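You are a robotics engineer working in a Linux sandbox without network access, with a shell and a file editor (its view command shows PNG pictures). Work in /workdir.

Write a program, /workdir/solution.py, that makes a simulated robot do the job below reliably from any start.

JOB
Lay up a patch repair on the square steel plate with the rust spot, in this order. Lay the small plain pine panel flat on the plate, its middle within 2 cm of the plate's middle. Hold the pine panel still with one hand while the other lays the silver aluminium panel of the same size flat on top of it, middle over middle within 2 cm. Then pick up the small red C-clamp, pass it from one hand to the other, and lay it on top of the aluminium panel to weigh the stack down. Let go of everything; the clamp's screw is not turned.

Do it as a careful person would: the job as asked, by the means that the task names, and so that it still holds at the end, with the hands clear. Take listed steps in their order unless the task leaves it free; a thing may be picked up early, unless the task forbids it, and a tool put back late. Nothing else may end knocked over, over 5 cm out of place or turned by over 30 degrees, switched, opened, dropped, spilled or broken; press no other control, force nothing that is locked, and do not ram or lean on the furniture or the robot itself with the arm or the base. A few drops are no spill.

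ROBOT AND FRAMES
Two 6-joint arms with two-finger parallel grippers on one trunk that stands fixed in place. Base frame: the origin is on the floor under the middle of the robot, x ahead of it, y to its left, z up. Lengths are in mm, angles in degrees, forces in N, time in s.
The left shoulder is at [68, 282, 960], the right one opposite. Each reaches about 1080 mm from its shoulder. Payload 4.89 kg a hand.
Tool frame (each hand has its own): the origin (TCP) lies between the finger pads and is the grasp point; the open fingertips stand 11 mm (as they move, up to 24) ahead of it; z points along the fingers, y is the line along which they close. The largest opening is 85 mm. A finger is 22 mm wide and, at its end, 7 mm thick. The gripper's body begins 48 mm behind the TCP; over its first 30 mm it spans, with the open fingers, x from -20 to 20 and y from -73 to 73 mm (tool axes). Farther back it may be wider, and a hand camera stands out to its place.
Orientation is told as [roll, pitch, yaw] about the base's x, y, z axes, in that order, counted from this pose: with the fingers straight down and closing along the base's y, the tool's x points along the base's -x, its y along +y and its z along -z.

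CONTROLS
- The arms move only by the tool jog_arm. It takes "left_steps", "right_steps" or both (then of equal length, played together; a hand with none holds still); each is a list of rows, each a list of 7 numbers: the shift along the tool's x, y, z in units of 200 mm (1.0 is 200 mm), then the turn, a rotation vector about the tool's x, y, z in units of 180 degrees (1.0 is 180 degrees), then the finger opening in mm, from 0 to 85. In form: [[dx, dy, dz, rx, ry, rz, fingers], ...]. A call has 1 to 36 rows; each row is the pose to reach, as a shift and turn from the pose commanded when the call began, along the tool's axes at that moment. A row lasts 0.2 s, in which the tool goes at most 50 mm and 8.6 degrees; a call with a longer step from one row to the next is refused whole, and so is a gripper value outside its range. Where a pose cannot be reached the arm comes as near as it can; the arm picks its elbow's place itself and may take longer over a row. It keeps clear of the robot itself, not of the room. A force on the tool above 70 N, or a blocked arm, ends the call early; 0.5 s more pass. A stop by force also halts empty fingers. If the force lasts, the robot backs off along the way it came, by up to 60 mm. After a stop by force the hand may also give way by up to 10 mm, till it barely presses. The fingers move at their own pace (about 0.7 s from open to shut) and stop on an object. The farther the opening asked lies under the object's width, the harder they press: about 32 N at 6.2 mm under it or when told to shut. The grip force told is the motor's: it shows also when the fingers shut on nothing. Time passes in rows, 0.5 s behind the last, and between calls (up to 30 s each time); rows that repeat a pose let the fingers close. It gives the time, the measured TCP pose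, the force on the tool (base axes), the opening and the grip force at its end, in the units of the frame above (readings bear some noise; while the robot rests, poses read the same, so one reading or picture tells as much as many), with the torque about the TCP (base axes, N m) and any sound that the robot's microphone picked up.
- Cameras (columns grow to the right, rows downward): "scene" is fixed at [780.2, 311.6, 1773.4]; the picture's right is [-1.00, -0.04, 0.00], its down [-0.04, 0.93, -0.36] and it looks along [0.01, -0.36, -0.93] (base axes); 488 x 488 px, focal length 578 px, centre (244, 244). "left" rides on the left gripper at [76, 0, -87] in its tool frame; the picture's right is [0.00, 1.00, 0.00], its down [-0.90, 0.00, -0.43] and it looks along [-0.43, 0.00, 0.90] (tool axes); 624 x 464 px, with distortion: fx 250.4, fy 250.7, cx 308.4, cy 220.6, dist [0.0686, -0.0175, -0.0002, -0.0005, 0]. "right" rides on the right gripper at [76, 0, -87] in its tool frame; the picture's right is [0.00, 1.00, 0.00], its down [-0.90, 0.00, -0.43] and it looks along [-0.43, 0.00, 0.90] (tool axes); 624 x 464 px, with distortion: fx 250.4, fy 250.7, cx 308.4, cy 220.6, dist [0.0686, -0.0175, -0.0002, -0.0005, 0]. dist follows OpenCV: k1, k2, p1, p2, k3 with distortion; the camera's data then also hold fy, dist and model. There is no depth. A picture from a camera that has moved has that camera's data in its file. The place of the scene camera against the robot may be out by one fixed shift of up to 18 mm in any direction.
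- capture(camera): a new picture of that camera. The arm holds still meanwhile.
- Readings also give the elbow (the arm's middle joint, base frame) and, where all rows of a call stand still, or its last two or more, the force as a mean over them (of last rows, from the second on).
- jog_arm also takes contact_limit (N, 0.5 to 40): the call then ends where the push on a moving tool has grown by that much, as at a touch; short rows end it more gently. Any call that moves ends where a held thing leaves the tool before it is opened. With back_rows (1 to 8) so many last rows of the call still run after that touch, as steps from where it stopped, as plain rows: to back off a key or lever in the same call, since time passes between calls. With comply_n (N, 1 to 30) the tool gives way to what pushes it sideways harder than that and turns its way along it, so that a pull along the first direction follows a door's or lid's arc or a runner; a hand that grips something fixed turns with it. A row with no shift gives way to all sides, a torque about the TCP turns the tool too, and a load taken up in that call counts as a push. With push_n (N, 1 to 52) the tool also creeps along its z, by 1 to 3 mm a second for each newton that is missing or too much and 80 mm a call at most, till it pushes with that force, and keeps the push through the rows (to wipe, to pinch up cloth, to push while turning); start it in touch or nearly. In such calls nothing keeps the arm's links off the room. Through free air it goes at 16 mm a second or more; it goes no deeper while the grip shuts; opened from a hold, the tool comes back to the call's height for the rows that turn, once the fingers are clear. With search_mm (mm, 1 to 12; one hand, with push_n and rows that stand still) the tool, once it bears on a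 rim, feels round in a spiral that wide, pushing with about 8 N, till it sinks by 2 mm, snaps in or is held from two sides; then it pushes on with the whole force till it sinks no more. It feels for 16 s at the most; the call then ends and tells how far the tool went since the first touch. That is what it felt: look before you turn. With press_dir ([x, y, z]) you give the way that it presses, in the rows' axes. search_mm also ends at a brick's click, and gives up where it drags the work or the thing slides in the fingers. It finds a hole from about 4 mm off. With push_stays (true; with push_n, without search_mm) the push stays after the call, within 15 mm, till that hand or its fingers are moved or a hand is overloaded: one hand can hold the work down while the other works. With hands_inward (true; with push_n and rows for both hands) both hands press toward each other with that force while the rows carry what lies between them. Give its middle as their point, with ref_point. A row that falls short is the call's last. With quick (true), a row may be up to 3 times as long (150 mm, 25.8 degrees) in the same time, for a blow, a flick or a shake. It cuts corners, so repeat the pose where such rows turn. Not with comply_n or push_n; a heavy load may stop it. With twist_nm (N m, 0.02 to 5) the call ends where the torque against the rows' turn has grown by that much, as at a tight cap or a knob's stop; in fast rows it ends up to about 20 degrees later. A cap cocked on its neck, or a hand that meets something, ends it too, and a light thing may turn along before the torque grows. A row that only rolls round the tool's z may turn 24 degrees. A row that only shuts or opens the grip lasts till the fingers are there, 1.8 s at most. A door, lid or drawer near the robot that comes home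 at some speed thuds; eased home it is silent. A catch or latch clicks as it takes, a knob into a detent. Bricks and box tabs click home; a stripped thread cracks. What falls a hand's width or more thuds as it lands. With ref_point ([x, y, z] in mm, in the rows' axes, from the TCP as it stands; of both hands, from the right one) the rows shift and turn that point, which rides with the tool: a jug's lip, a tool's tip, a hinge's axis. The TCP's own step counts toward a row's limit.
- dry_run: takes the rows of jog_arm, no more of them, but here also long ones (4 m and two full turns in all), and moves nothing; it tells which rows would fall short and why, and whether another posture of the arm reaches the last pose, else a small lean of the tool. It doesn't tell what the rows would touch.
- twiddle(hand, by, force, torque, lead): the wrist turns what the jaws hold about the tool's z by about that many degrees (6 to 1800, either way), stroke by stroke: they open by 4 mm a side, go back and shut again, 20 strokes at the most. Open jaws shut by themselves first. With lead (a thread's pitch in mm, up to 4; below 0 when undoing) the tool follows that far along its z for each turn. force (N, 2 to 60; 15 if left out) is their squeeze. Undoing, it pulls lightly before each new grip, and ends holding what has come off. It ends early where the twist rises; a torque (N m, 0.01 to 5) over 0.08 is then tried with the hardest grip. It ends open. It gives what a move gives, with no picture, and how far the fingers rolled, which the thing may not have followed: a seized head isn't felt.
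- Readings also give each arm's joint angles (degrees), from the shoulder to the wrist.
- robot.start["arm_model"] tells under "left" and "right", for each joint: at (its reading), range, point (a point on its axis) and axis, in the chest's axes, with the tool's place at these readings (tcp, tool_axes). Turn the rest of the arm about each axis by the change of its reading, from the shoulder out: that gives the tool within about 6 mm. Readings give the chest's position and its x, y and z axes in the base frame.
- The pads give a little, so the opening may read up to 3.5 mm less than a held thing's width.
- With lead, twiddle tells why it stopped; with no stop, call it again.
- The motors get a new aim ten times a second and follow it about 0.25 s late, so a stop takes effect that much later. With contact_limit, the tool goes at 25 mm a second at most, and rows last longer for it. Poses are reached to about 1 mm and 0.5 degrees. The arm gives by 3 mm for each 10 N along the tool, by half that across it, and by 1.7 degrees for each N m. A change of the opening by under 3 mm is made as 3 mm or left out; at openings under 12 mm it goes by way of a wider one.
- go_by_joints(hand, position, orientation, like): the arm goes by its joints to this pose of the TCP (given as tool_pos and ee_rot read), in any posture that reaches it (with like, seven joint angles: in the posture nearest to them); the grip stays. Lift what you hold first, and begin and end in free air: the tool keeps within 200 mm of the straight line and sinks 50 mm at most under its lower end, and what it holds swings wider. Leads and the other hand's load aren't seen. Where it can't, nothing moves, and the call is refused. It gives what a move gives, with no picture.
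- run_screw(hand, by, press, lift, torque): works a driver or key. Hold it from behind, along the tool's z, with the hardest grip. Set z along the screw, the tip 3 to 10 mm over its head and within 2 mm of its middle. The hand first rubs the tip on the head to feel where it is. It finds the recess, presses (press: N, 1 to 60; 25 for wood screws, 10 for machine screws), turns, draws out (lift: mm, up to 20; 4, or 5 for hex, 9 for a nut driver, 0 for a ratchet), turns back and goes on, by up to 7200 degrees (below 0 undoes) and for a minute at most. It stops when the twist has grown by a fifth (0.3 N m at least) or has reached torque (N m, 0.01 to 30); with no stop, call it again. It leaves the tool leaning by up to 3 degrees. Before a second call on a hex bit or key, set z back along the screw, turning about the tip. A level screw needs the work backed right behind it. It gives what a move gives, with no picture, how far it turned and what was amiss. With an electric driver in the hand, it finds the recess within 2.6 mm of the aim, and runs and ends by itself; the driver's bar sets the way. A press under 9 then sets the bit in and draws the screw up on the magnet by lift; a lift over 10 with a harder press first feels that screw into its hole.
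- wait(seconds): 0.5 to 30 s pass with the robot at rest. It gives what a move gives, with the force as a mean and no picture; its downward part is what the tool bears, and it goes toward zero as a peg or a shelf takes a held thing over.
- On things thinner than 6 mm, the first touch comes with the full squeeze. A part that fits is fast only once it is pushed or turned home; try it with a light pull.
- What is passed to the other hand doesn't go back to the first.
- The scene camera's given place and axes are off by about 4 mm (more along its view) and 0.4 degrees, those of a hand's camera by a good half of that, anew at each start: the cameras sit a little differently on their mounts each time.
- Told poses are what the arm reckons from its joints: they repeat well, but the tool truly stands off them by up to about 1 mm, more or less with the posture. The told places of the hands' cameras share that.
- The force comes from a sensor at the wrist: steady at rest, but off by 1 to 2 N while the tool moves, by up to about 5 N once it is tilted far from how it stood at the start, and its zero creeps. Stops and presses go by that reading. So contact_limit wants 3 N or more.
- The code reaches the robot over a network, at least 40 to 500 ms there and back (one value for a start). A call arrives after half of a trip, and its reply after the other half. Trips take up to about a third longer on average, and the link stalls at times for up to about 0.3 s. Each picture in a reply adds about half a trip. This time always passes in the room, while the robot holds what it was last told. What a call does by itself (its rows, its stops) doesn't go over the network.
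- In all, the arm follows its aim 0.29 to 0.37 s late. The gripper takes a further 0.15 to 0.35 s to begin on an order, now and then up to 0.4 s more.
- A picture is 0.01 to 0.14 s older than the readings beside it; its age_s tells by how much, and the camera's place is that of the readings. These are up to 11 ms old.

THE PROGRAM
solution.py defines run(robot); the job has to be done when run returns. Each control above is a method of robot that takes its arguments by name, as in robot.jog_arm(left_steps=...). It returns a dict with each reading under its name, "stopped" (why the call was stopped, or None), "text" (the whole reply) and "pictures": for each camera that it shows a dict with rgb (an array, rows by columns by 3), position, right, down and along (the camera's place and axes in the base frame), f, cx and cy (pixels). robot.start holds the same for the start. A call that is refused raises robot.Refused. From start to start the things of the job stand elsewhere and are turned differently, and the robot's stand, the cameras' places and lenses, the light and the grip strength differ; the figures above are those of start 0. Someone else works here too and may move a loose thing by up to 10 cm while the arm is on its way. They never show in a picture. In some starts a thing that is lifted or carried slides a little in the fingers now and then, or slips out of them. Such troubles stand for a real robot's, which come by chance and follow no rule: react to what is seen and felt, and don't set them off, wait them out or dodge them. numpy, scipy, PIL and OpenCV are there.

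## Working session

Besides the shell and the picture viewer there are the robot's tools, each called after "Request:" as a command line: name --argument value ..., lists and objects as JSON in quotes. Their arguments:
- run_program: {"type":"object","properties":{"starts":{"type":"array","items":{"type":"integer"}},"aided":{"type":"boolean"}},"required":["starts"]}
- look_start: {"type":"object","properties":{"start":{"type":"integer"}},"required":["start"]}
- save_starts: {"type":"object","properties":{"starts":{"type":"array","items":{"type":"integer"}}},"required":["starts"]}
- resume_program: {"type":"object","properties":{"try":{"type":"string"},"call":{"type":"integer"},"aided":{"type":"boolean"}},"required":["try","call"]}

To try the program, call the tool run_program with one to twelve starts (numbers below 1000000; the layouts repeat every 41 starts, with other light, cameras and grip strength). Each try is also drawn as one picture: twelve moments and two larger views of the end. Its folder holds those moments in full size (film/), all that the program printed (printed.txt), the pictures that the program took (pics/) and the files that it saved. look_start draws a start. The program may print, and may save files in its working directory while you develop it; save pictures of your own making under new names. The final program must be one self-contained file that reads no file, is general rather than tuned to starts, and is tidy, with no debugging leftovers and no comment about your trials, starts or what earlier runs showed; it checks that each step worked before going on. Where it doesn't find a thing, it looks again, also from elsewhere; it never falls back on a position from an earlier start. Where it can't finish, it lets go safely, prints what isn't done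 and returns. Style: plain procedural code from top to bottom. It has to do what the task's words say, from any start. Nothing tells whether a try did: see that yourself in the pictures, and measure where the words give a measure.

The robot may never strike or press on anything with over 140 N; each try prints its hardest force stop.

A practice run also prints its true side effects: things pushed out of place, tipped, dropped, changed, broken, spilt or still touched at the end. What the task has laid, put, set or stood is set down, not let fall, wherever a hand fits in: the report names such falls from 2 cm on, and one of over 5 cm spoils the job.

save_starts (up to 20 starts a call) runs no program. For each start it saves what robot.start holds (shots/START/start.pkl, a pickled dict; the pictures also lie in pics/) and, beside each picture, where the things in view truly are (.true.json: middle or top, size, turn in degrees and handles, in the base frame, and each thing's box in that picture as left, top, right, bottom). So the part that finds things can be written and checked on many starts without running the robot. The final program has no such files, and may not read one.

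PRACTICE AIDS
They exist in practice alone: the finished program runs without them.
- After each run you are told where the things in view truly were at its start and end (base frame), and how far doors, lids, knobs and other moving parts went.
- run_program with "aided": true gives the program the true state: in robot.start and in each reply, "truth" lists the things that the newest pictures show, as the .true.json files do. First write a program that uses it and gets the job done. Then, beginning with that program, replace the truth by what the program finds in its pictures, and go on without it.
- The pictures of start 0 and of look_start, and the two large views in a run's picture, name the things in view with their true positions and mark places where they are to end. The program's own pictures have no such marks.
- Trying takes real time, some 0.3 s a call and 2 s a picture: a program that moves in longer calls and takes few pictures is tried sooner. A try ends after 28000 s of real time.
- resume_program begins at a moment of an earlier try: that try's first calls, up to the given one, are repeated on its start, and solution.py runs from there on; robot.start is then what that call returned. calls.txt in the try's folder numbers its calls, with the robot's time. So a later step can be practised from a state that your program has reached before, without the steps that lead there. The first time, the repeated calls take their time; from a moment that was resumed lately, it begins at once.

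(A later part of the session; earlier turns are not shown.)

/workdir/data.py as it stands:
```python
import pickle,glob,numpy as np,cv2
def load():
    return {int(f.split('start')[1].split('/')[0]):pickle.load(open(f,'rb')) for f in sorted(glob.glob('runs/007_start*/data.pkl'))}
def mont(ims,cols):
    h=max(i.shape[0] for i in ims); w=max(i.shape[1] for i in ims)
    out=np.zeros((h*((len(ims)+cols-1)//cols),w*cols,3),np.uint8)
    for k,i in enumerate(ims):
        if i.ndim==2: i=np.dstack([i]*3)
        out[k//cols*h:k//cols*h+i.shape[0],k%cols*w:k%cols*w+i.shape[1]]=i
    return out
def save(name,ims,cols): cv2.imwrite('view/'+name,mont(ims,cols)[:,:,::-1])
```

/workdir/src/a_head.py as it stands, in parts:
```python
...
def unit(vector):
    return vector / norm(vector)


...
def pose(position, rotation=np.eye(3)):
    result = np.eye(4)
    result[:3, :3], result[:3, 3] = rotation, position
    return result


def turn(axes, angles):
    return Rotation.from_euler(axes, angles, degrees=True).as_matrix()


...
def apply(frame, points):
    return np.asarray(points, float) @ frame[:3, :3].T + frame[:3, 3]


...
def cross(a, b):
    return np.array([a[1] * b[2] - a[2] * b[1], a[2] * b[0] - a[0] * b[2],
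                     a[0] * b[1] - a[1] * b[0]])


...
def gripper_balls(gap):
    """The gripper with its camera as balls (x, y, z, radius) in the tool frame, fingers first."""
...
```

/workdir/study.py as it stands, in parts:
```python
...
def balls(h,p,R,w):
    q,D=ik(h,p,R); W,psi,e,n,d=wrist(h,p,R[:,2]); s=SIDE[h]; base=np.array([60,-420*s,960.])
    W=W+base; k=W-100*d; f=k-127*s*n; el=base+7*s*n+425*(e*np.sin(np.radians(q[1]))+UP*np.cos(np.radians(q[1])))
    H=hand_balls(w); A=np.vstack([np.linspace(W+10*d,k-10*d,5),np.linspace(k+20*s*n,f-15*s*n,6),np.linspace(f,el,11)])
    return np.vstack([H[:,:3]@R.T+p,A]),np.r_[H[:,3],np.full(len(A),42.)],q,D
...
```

View /workdir/view/a.png

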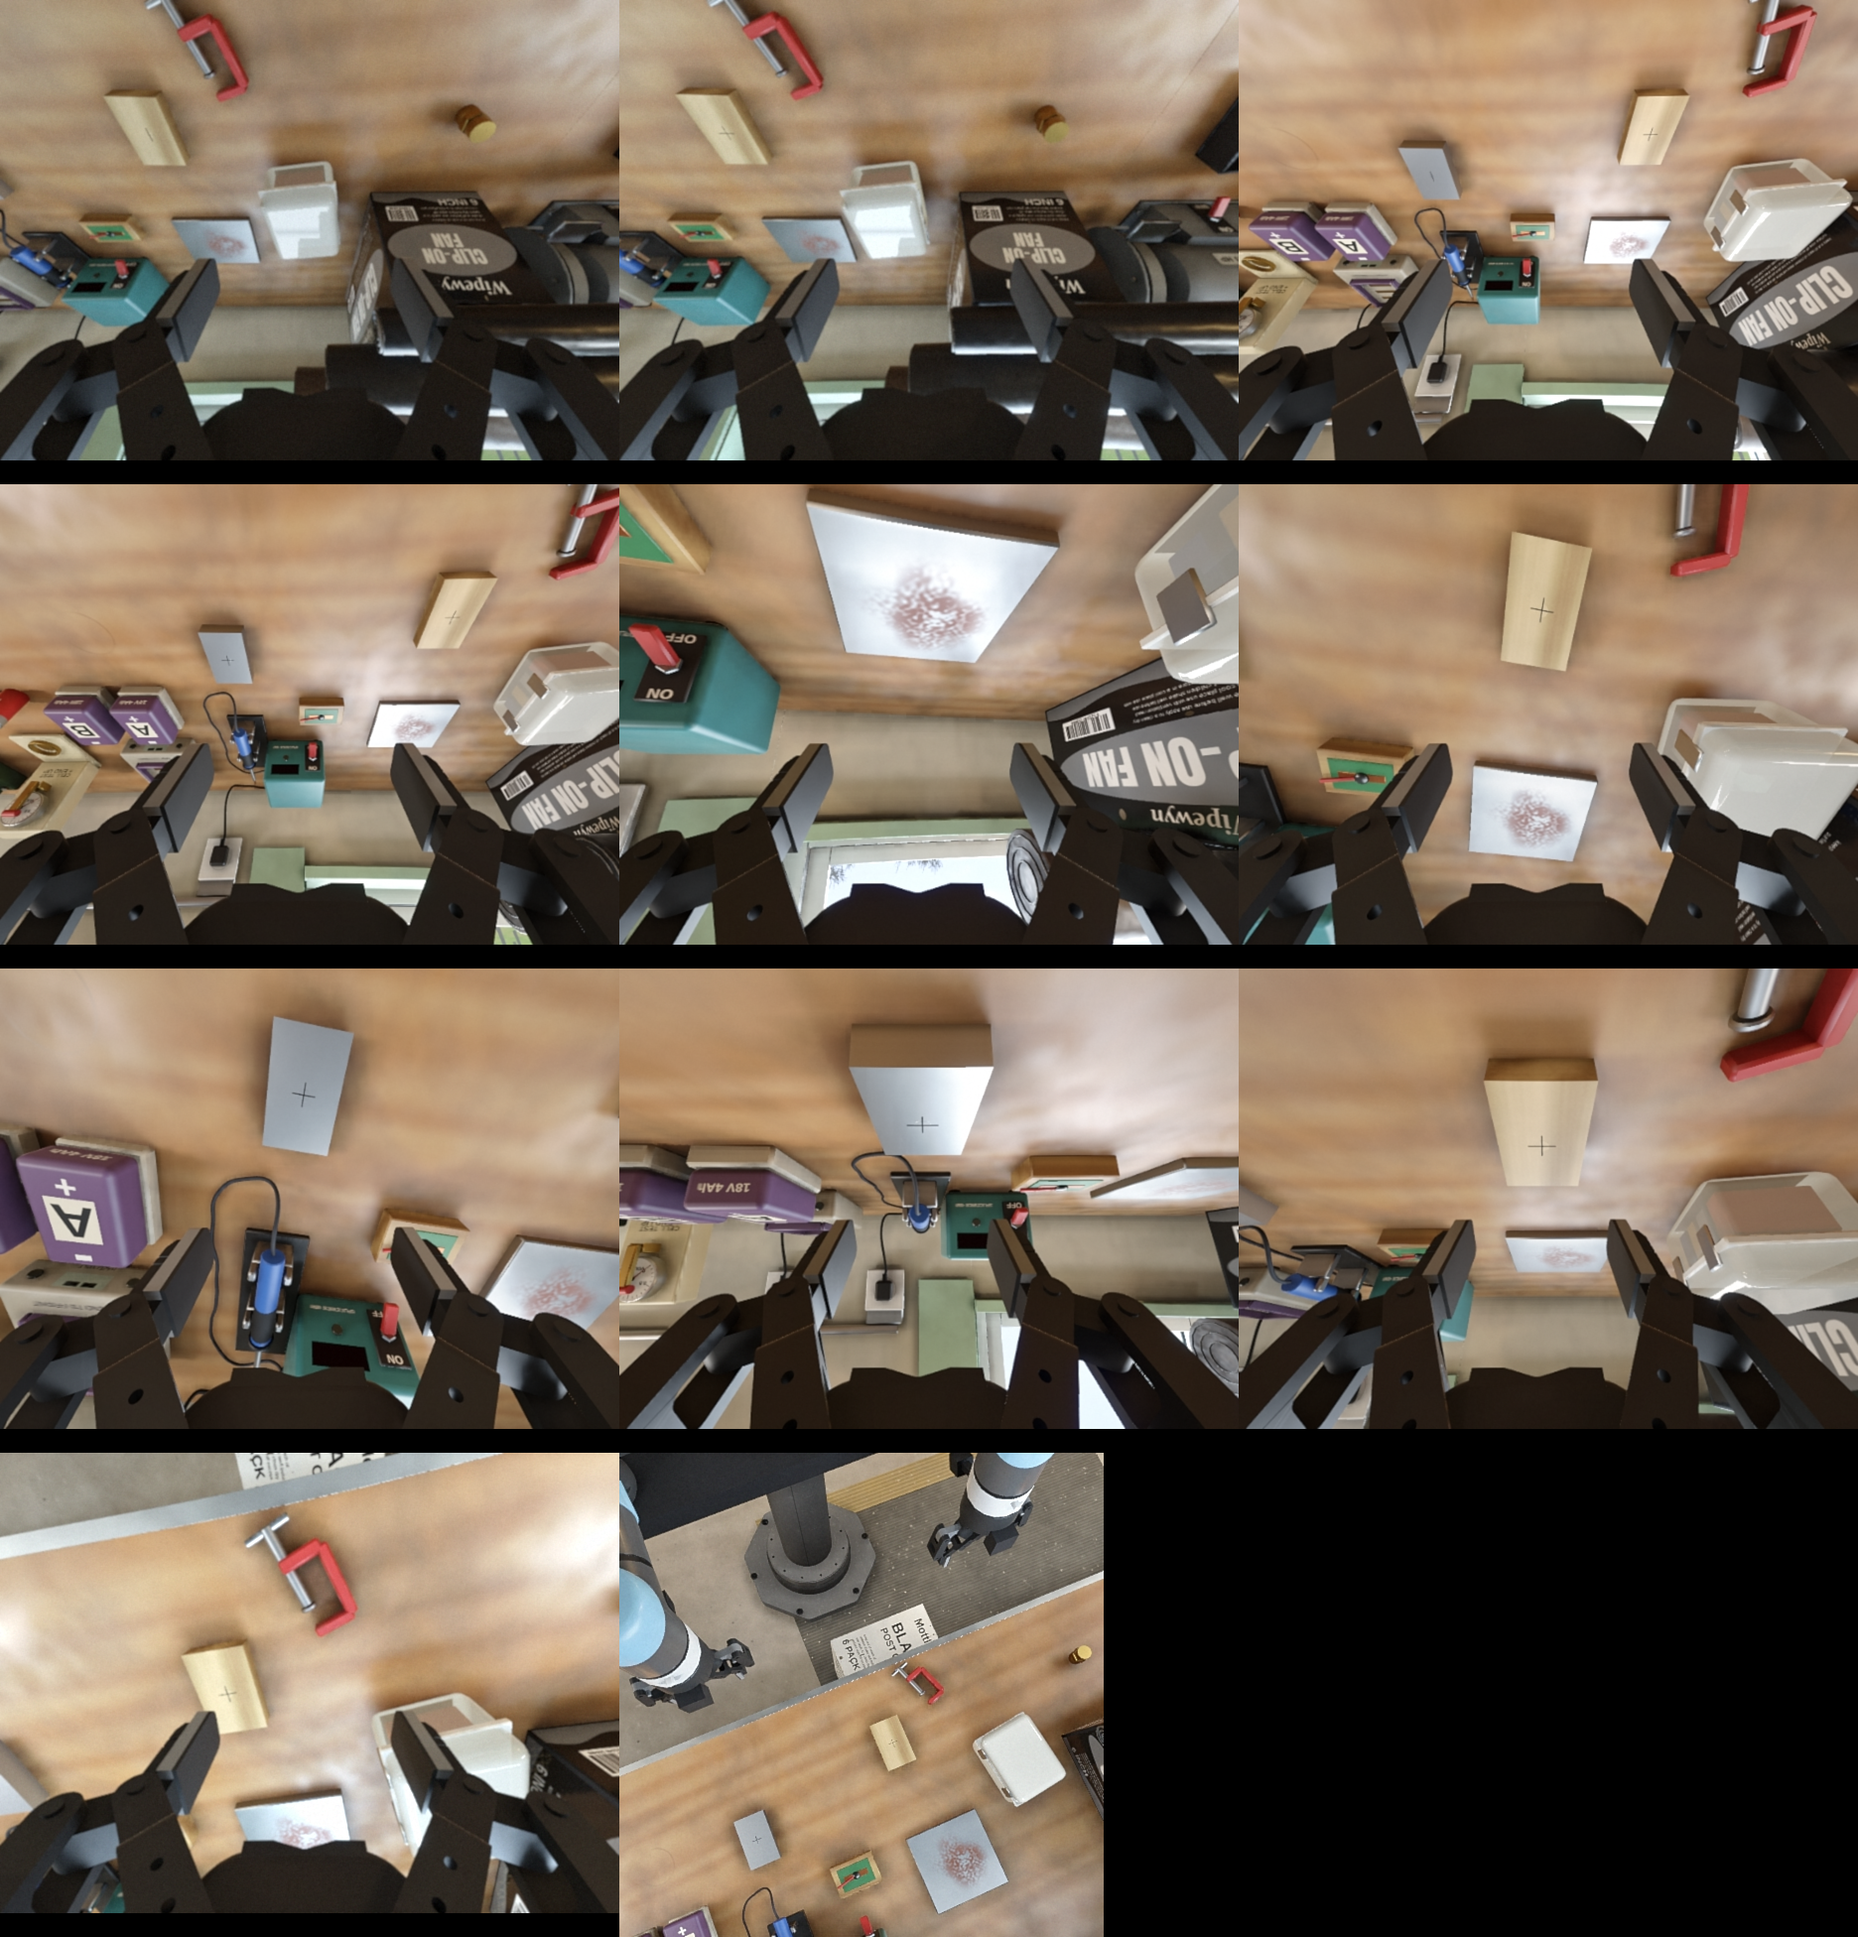

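```bash
cd /workdir && python3 -c "
from data import *
D=load()
for n,f in (('pine cleat','a'),('aluminium spacer','b')):
  ims=[]
  for s,d in D.items():
    for c in d['caps']:
      if n in c['tag']: ims.append(c['pic']['rgb'][0:280,150:470])
  save(f+'.png',ims,6)
ims=[]
for n in ('hitch','clamp'):
  for s,d in D.items():
    for c in d['caps']:
      if n in c['tag']: ims.append(c['pic']['rgb'][0:280,150:470])
save('c.png',ims,6)
"
```

```text
(no output)
```

View /workdir/view/a.png

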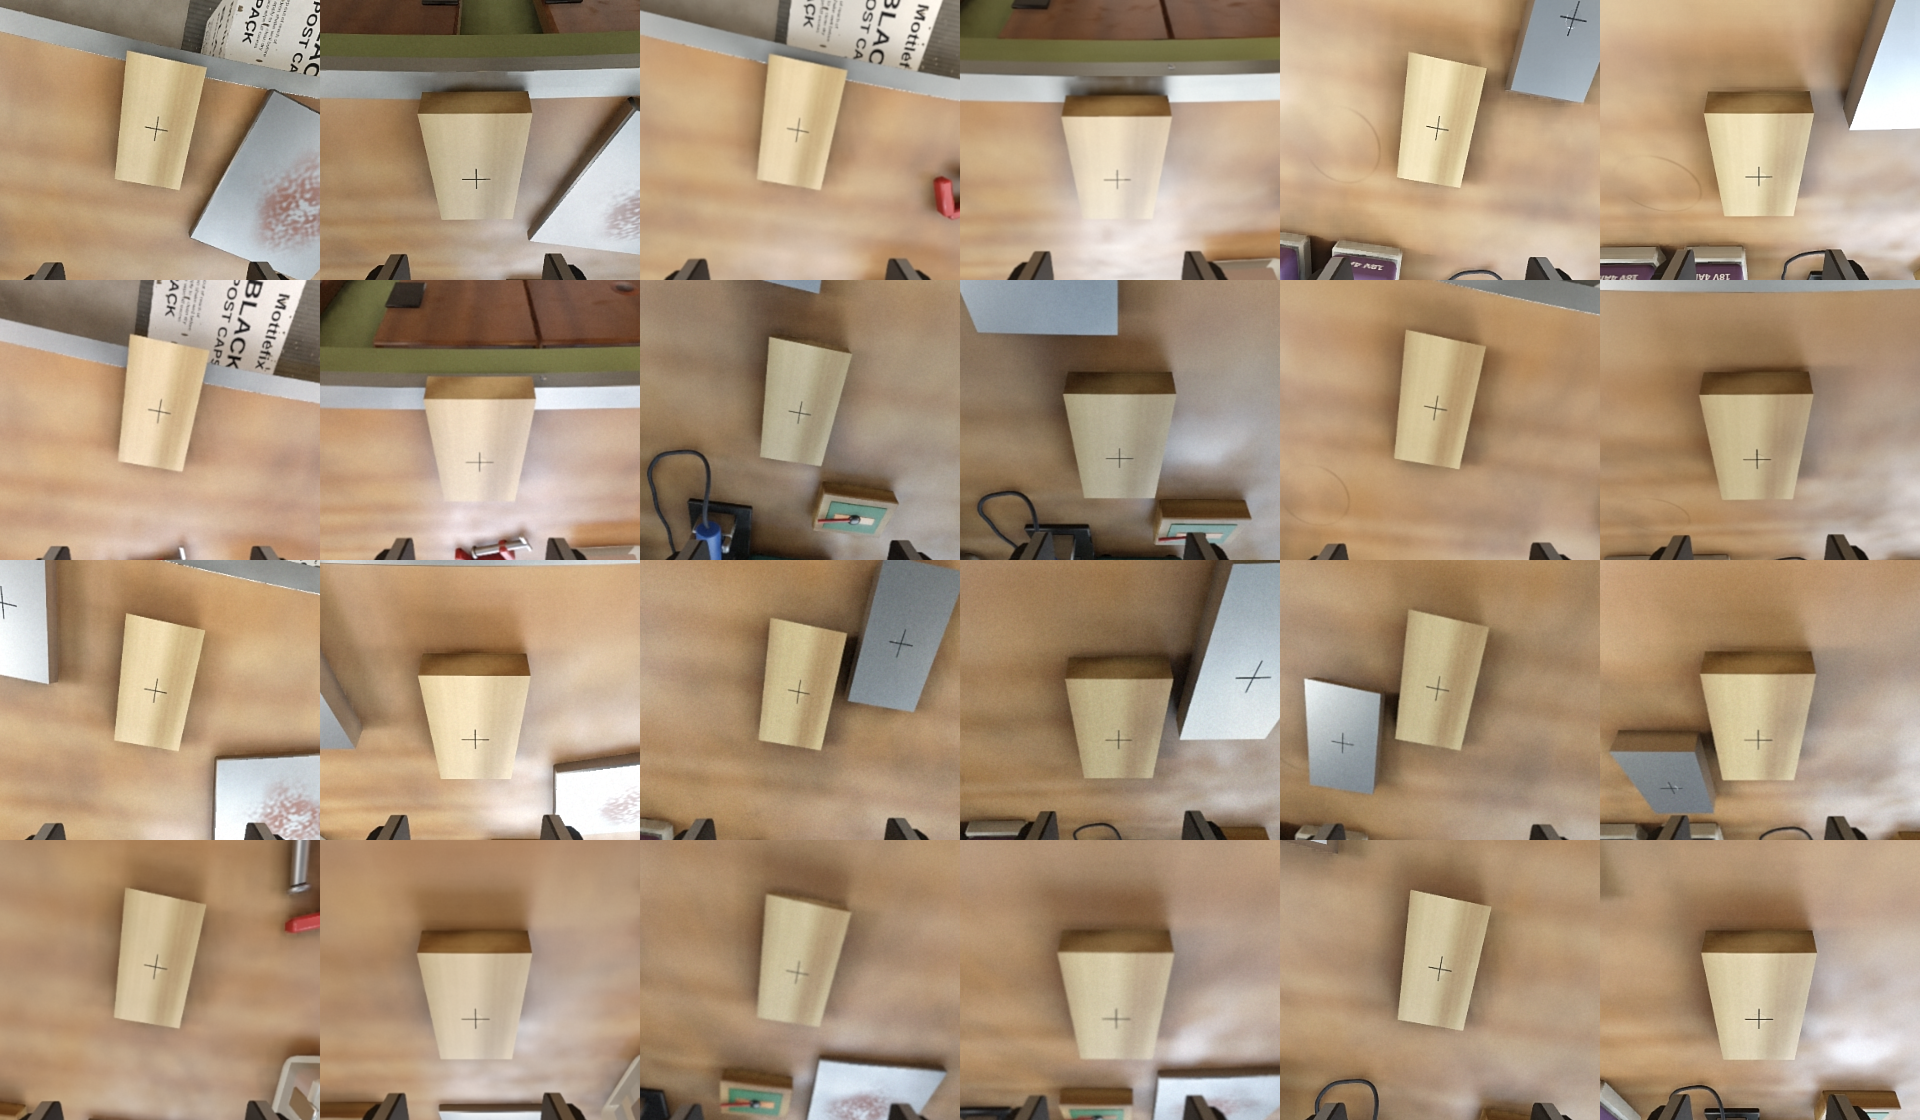

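View /workdir/view/b.png

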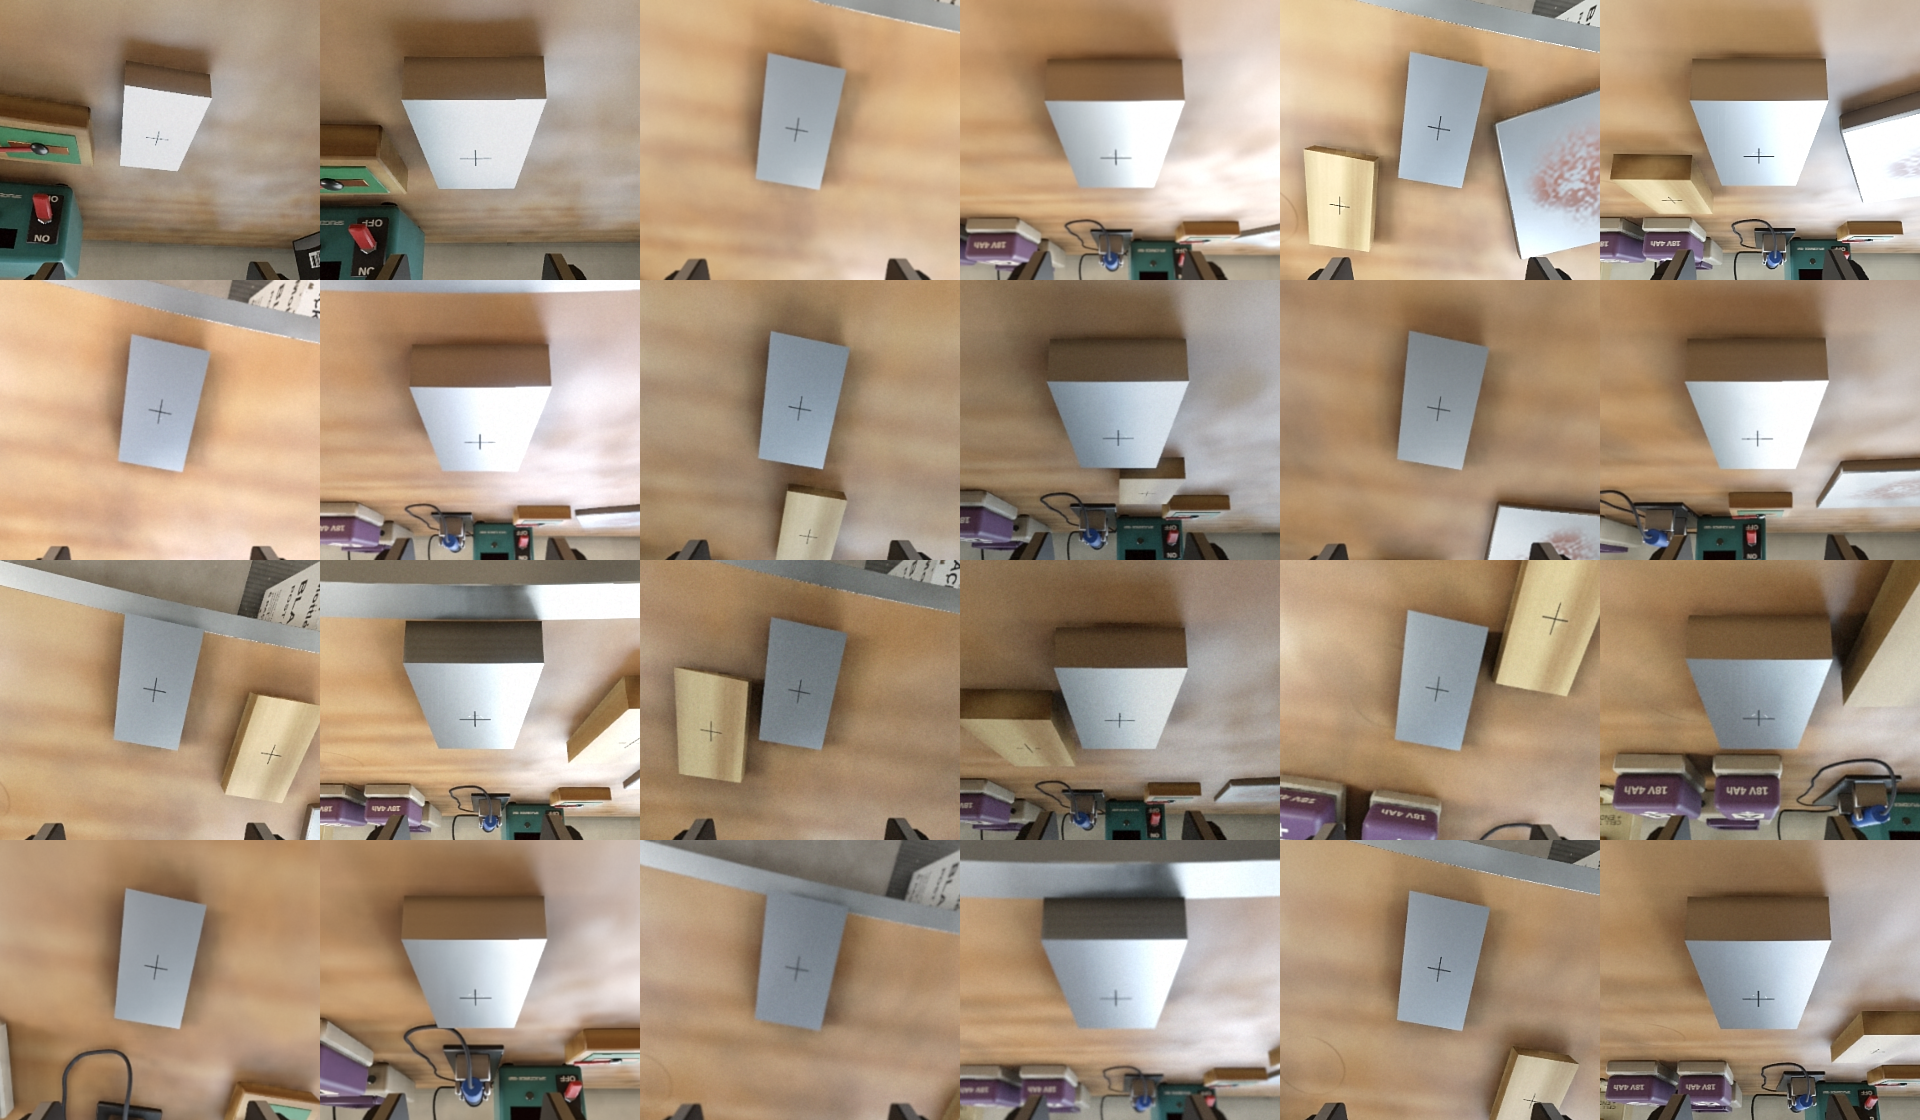

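View /workdir/view/c.png

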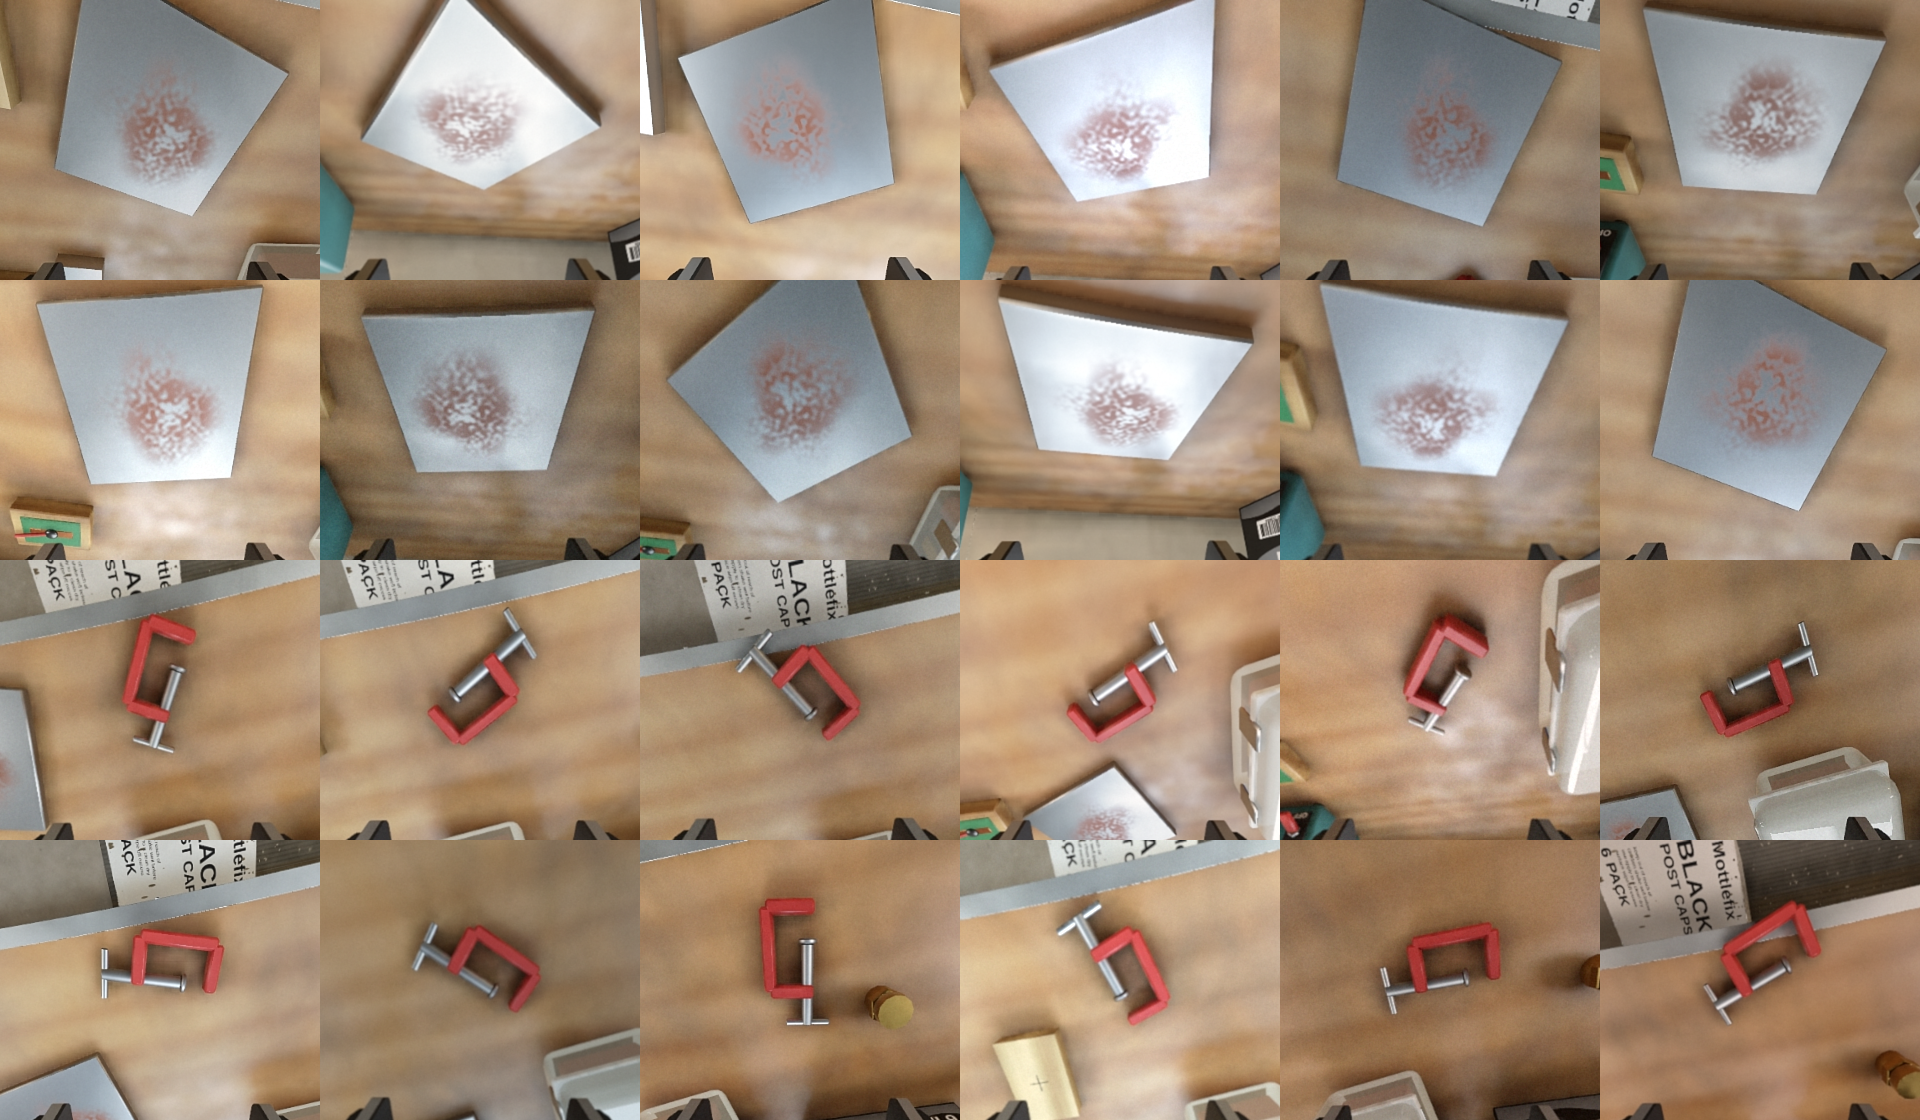

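```bash
cd /workdir && cat > src/b_cam.py <<'E'


# ---------------------------------------------------------------- cameras

def camera(picture, shift=np.zeros(3)):
    """A picture with its camera's pose (x right, y down, z along) and lens."""
    axes = np.column_stack([picture["right"], picture["down"], picture["along"]])
    focal = np.array([picture["f"], picture.get("fy", picture["f"])])
    return SimpleNamespace(rgb=np.asarray(picture["rgb"], np.uint8), focal=focal,
                           frame=pose(picture["position"] + shift, axes),
                           middle=np.array([picture["cx"], picture["cy"]]) - 0.5,
                           radial=picture.get("dist", (0, 0))[:2])


def project(view, points):
    """Pixels (column, row) of points in the base frame; far outside for those out of sight."""
    local = (points - view.frame[:3, 3]).astype(np.float32) @ view.frame[:3, :3].astype(np.float32)
    ray = local[..., :2] / np.maximum(local[..., 2:], 1e-3)
    r2 = np.minimum(ray[..., :1] ** 2 + ray[..., 1:] ** 2, 3)
    ray *= 1 + r2 * (view.radial[0] + r2 * view.radial[1])
    return np.clip(view.middle + view.focal * ray, -999, 9999).astype(np.float32)


def sample(image, pixels):
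    """The image's values at a two-dimensional array of pixels, zero outside."""
    return cv2.remap(image, pixels, None, cv2.INTER_LINEAR)


def covered(view, balls):
    """Mask of the pixels that these balls hide."""
    mask = np.zeros(view.rgb.shape[:2], np.uint8)
    depths = (balls[:, :3] - view.frame[:3, 3]) @ view.frame[:3, 2]
    for pixel, depth, radius in zip(project(view, balls[:, :3]), depths, balls[:, 3]):
        if depth > radius + 15:
            size = round(view.focal[0] * radius / depth)
            cv2.circle(mask, [round(float(p)) for p in pixel], size, 1, -1)
    return mask


def stereo_points(first, second, hidden):
    """What stands on the bench, from two views of one camera, the second farther to its right."""
    base = second.frame[:3, 3] - first.frame[:3, 3]
    down = unit(cross(first.frame[:3, 2], base))
    axes = np.column_stack([unit(base), down, cross(unit(base), down)])
    columns, rows = np.meshgrid(np.arange(-430, 330), np.arange(-225, 120))
    rays = np.dstack([columns, rows, np.full_like(rows, 250)]) @ axes.T
    pixels = [project(view, view.frame[:3, 3] + rays) for view in (first, second)]
    images = [sample(view.rgb, p) for view, p in zip((first, second), pixels)]
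    matcher = cv2.StereoSGBM_create(8, 96, 5, 8 * 75, 48 * 75, disp12MaxDiff=1, uniquenessRatio=12,
                                    speckleWindowSize=150, speckleRange=1,
                                    mode=cv2.STEREO_SGBM_MODE_HH)
    disparity = matcher.compute(*images) / 16
    clear = sample(1 - hidden, pixels[0])
    good = (disparity > 9) & (clear > 0)
    good &= np.take_along_axis(clear, np.maximum(0, columns + 430 - disparity).astype(int), 1) > 0
    return first.frame[:3, 3] + rays[good] * (norm(base) / disparity[good])[:, None]
E
cat > t_stereo.py <<'E'
exec(open('src/a_head.py').read()+open('src/b_cam.py').read())
from data import *
import sys,time
D=load(); ims=[]
for s in map(int,sys.argv[1:]):
    d=D[s]; c=d['caps']; P=[]
    for a,b in ((0,1),(3,2)):
        A,B=camera(c[a]['pic']),camera(c[b]['pic'])
        g=gripper_balls(85).copy(); g[:,:3]=apply(c[a]['tool'],g[:,:3]); g[:,3]+=2
        t=time.time(); P.append(stereo_points(A,B,covered(A,g))); print(time.time()-t)
    P=np.vstack(P); H=np.zeros((150,300))-50
    i=((P[:,0]-600)/4).astype(int); j=((P[:,1]+600)/4).astype(int); k=(i>=0)&(i<150)&(j>=0)&(j<300)
    np.maximum.at(H,(i[k],j[k]),P[k,2]-810)
    im=cv2.applyColorMap(np.clip(H*2,0,255).astype(np.uint8),cv2.COLORMAP_TURBO)[:,:,::-1].copy(); im[H<-40]=0
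    im=cv2.resize(im,None,fx=3,fy=3,interpolation=cv2.INTER_NEAREST)
    T={t['name']:t for x in c for t in x['truth']}
    for t in T.values():
        if t.get('size'):
            q=apply(pose(t['centre'],turn('z',t['yaw'])),np.array([(1,1,0),(1,-1,0),(-1,-1,0),(-1,1,0)])*t['size']/2)
            cv2.polylines(im,[((q[:,1::-1]+[600,-600])*.75).astype(int)],True,(255,255,255))
    ims.append(im)
save('a.png',ims,2)
E
python3 t_stereo.py 40 0 5 15 22 50
```

```text
0.1901998519897461
0.1576247215270996
0.1649794578552246
0.14973092079162598
0.15262651443481445
0.1663045883178711
0.1707303524017334
0.18332409858703613
0.19176578521728516
0.1809535026550293
0.16065597534179688
0.18180108070373535
```

View /workdir/view/a.png

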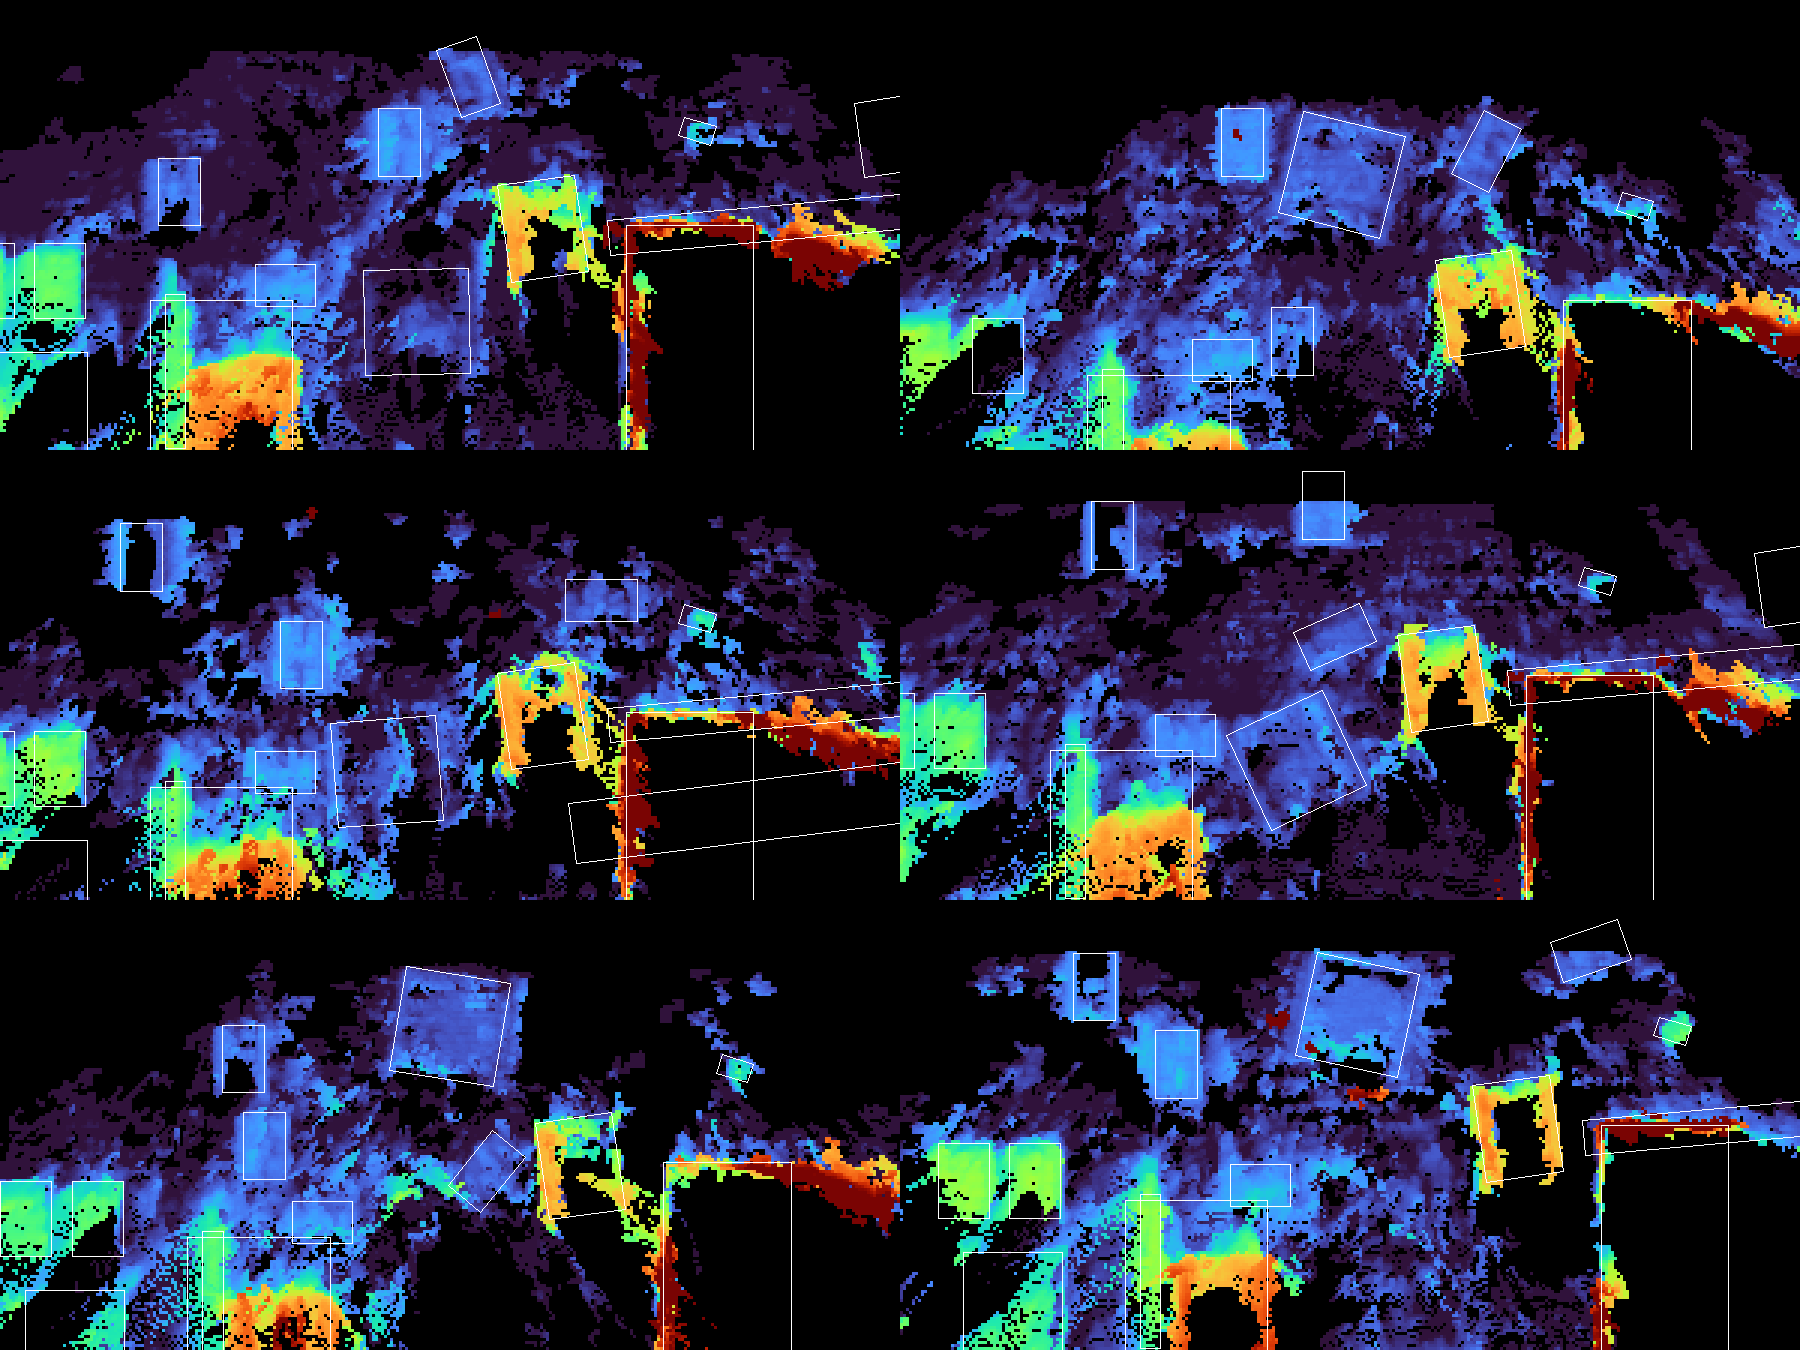

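```bash
cd /workdir && python3 - <<'E'
s=open('src/b_cam.py').read()
s=s.replace("""    good = (disparity > 9) & (clear > 0)
""","""    smooth = np.log(cv2.GaussianBlur(images[0].astype(np.float32), (0, 0), 1.2) + 25)
    edge = np.abs(cv2.Sobel(smooth, -1, 1, 0)).max(axis=2) / 8 > 0.025
    good = (disparity > 9) & (clear > 0) & edge
""")
open('src/b_cam.py','w').write(s)
E
python3 t_stereo.py 40 0 5 15 22 50 >/dev/null
```

```text
(no output)
```

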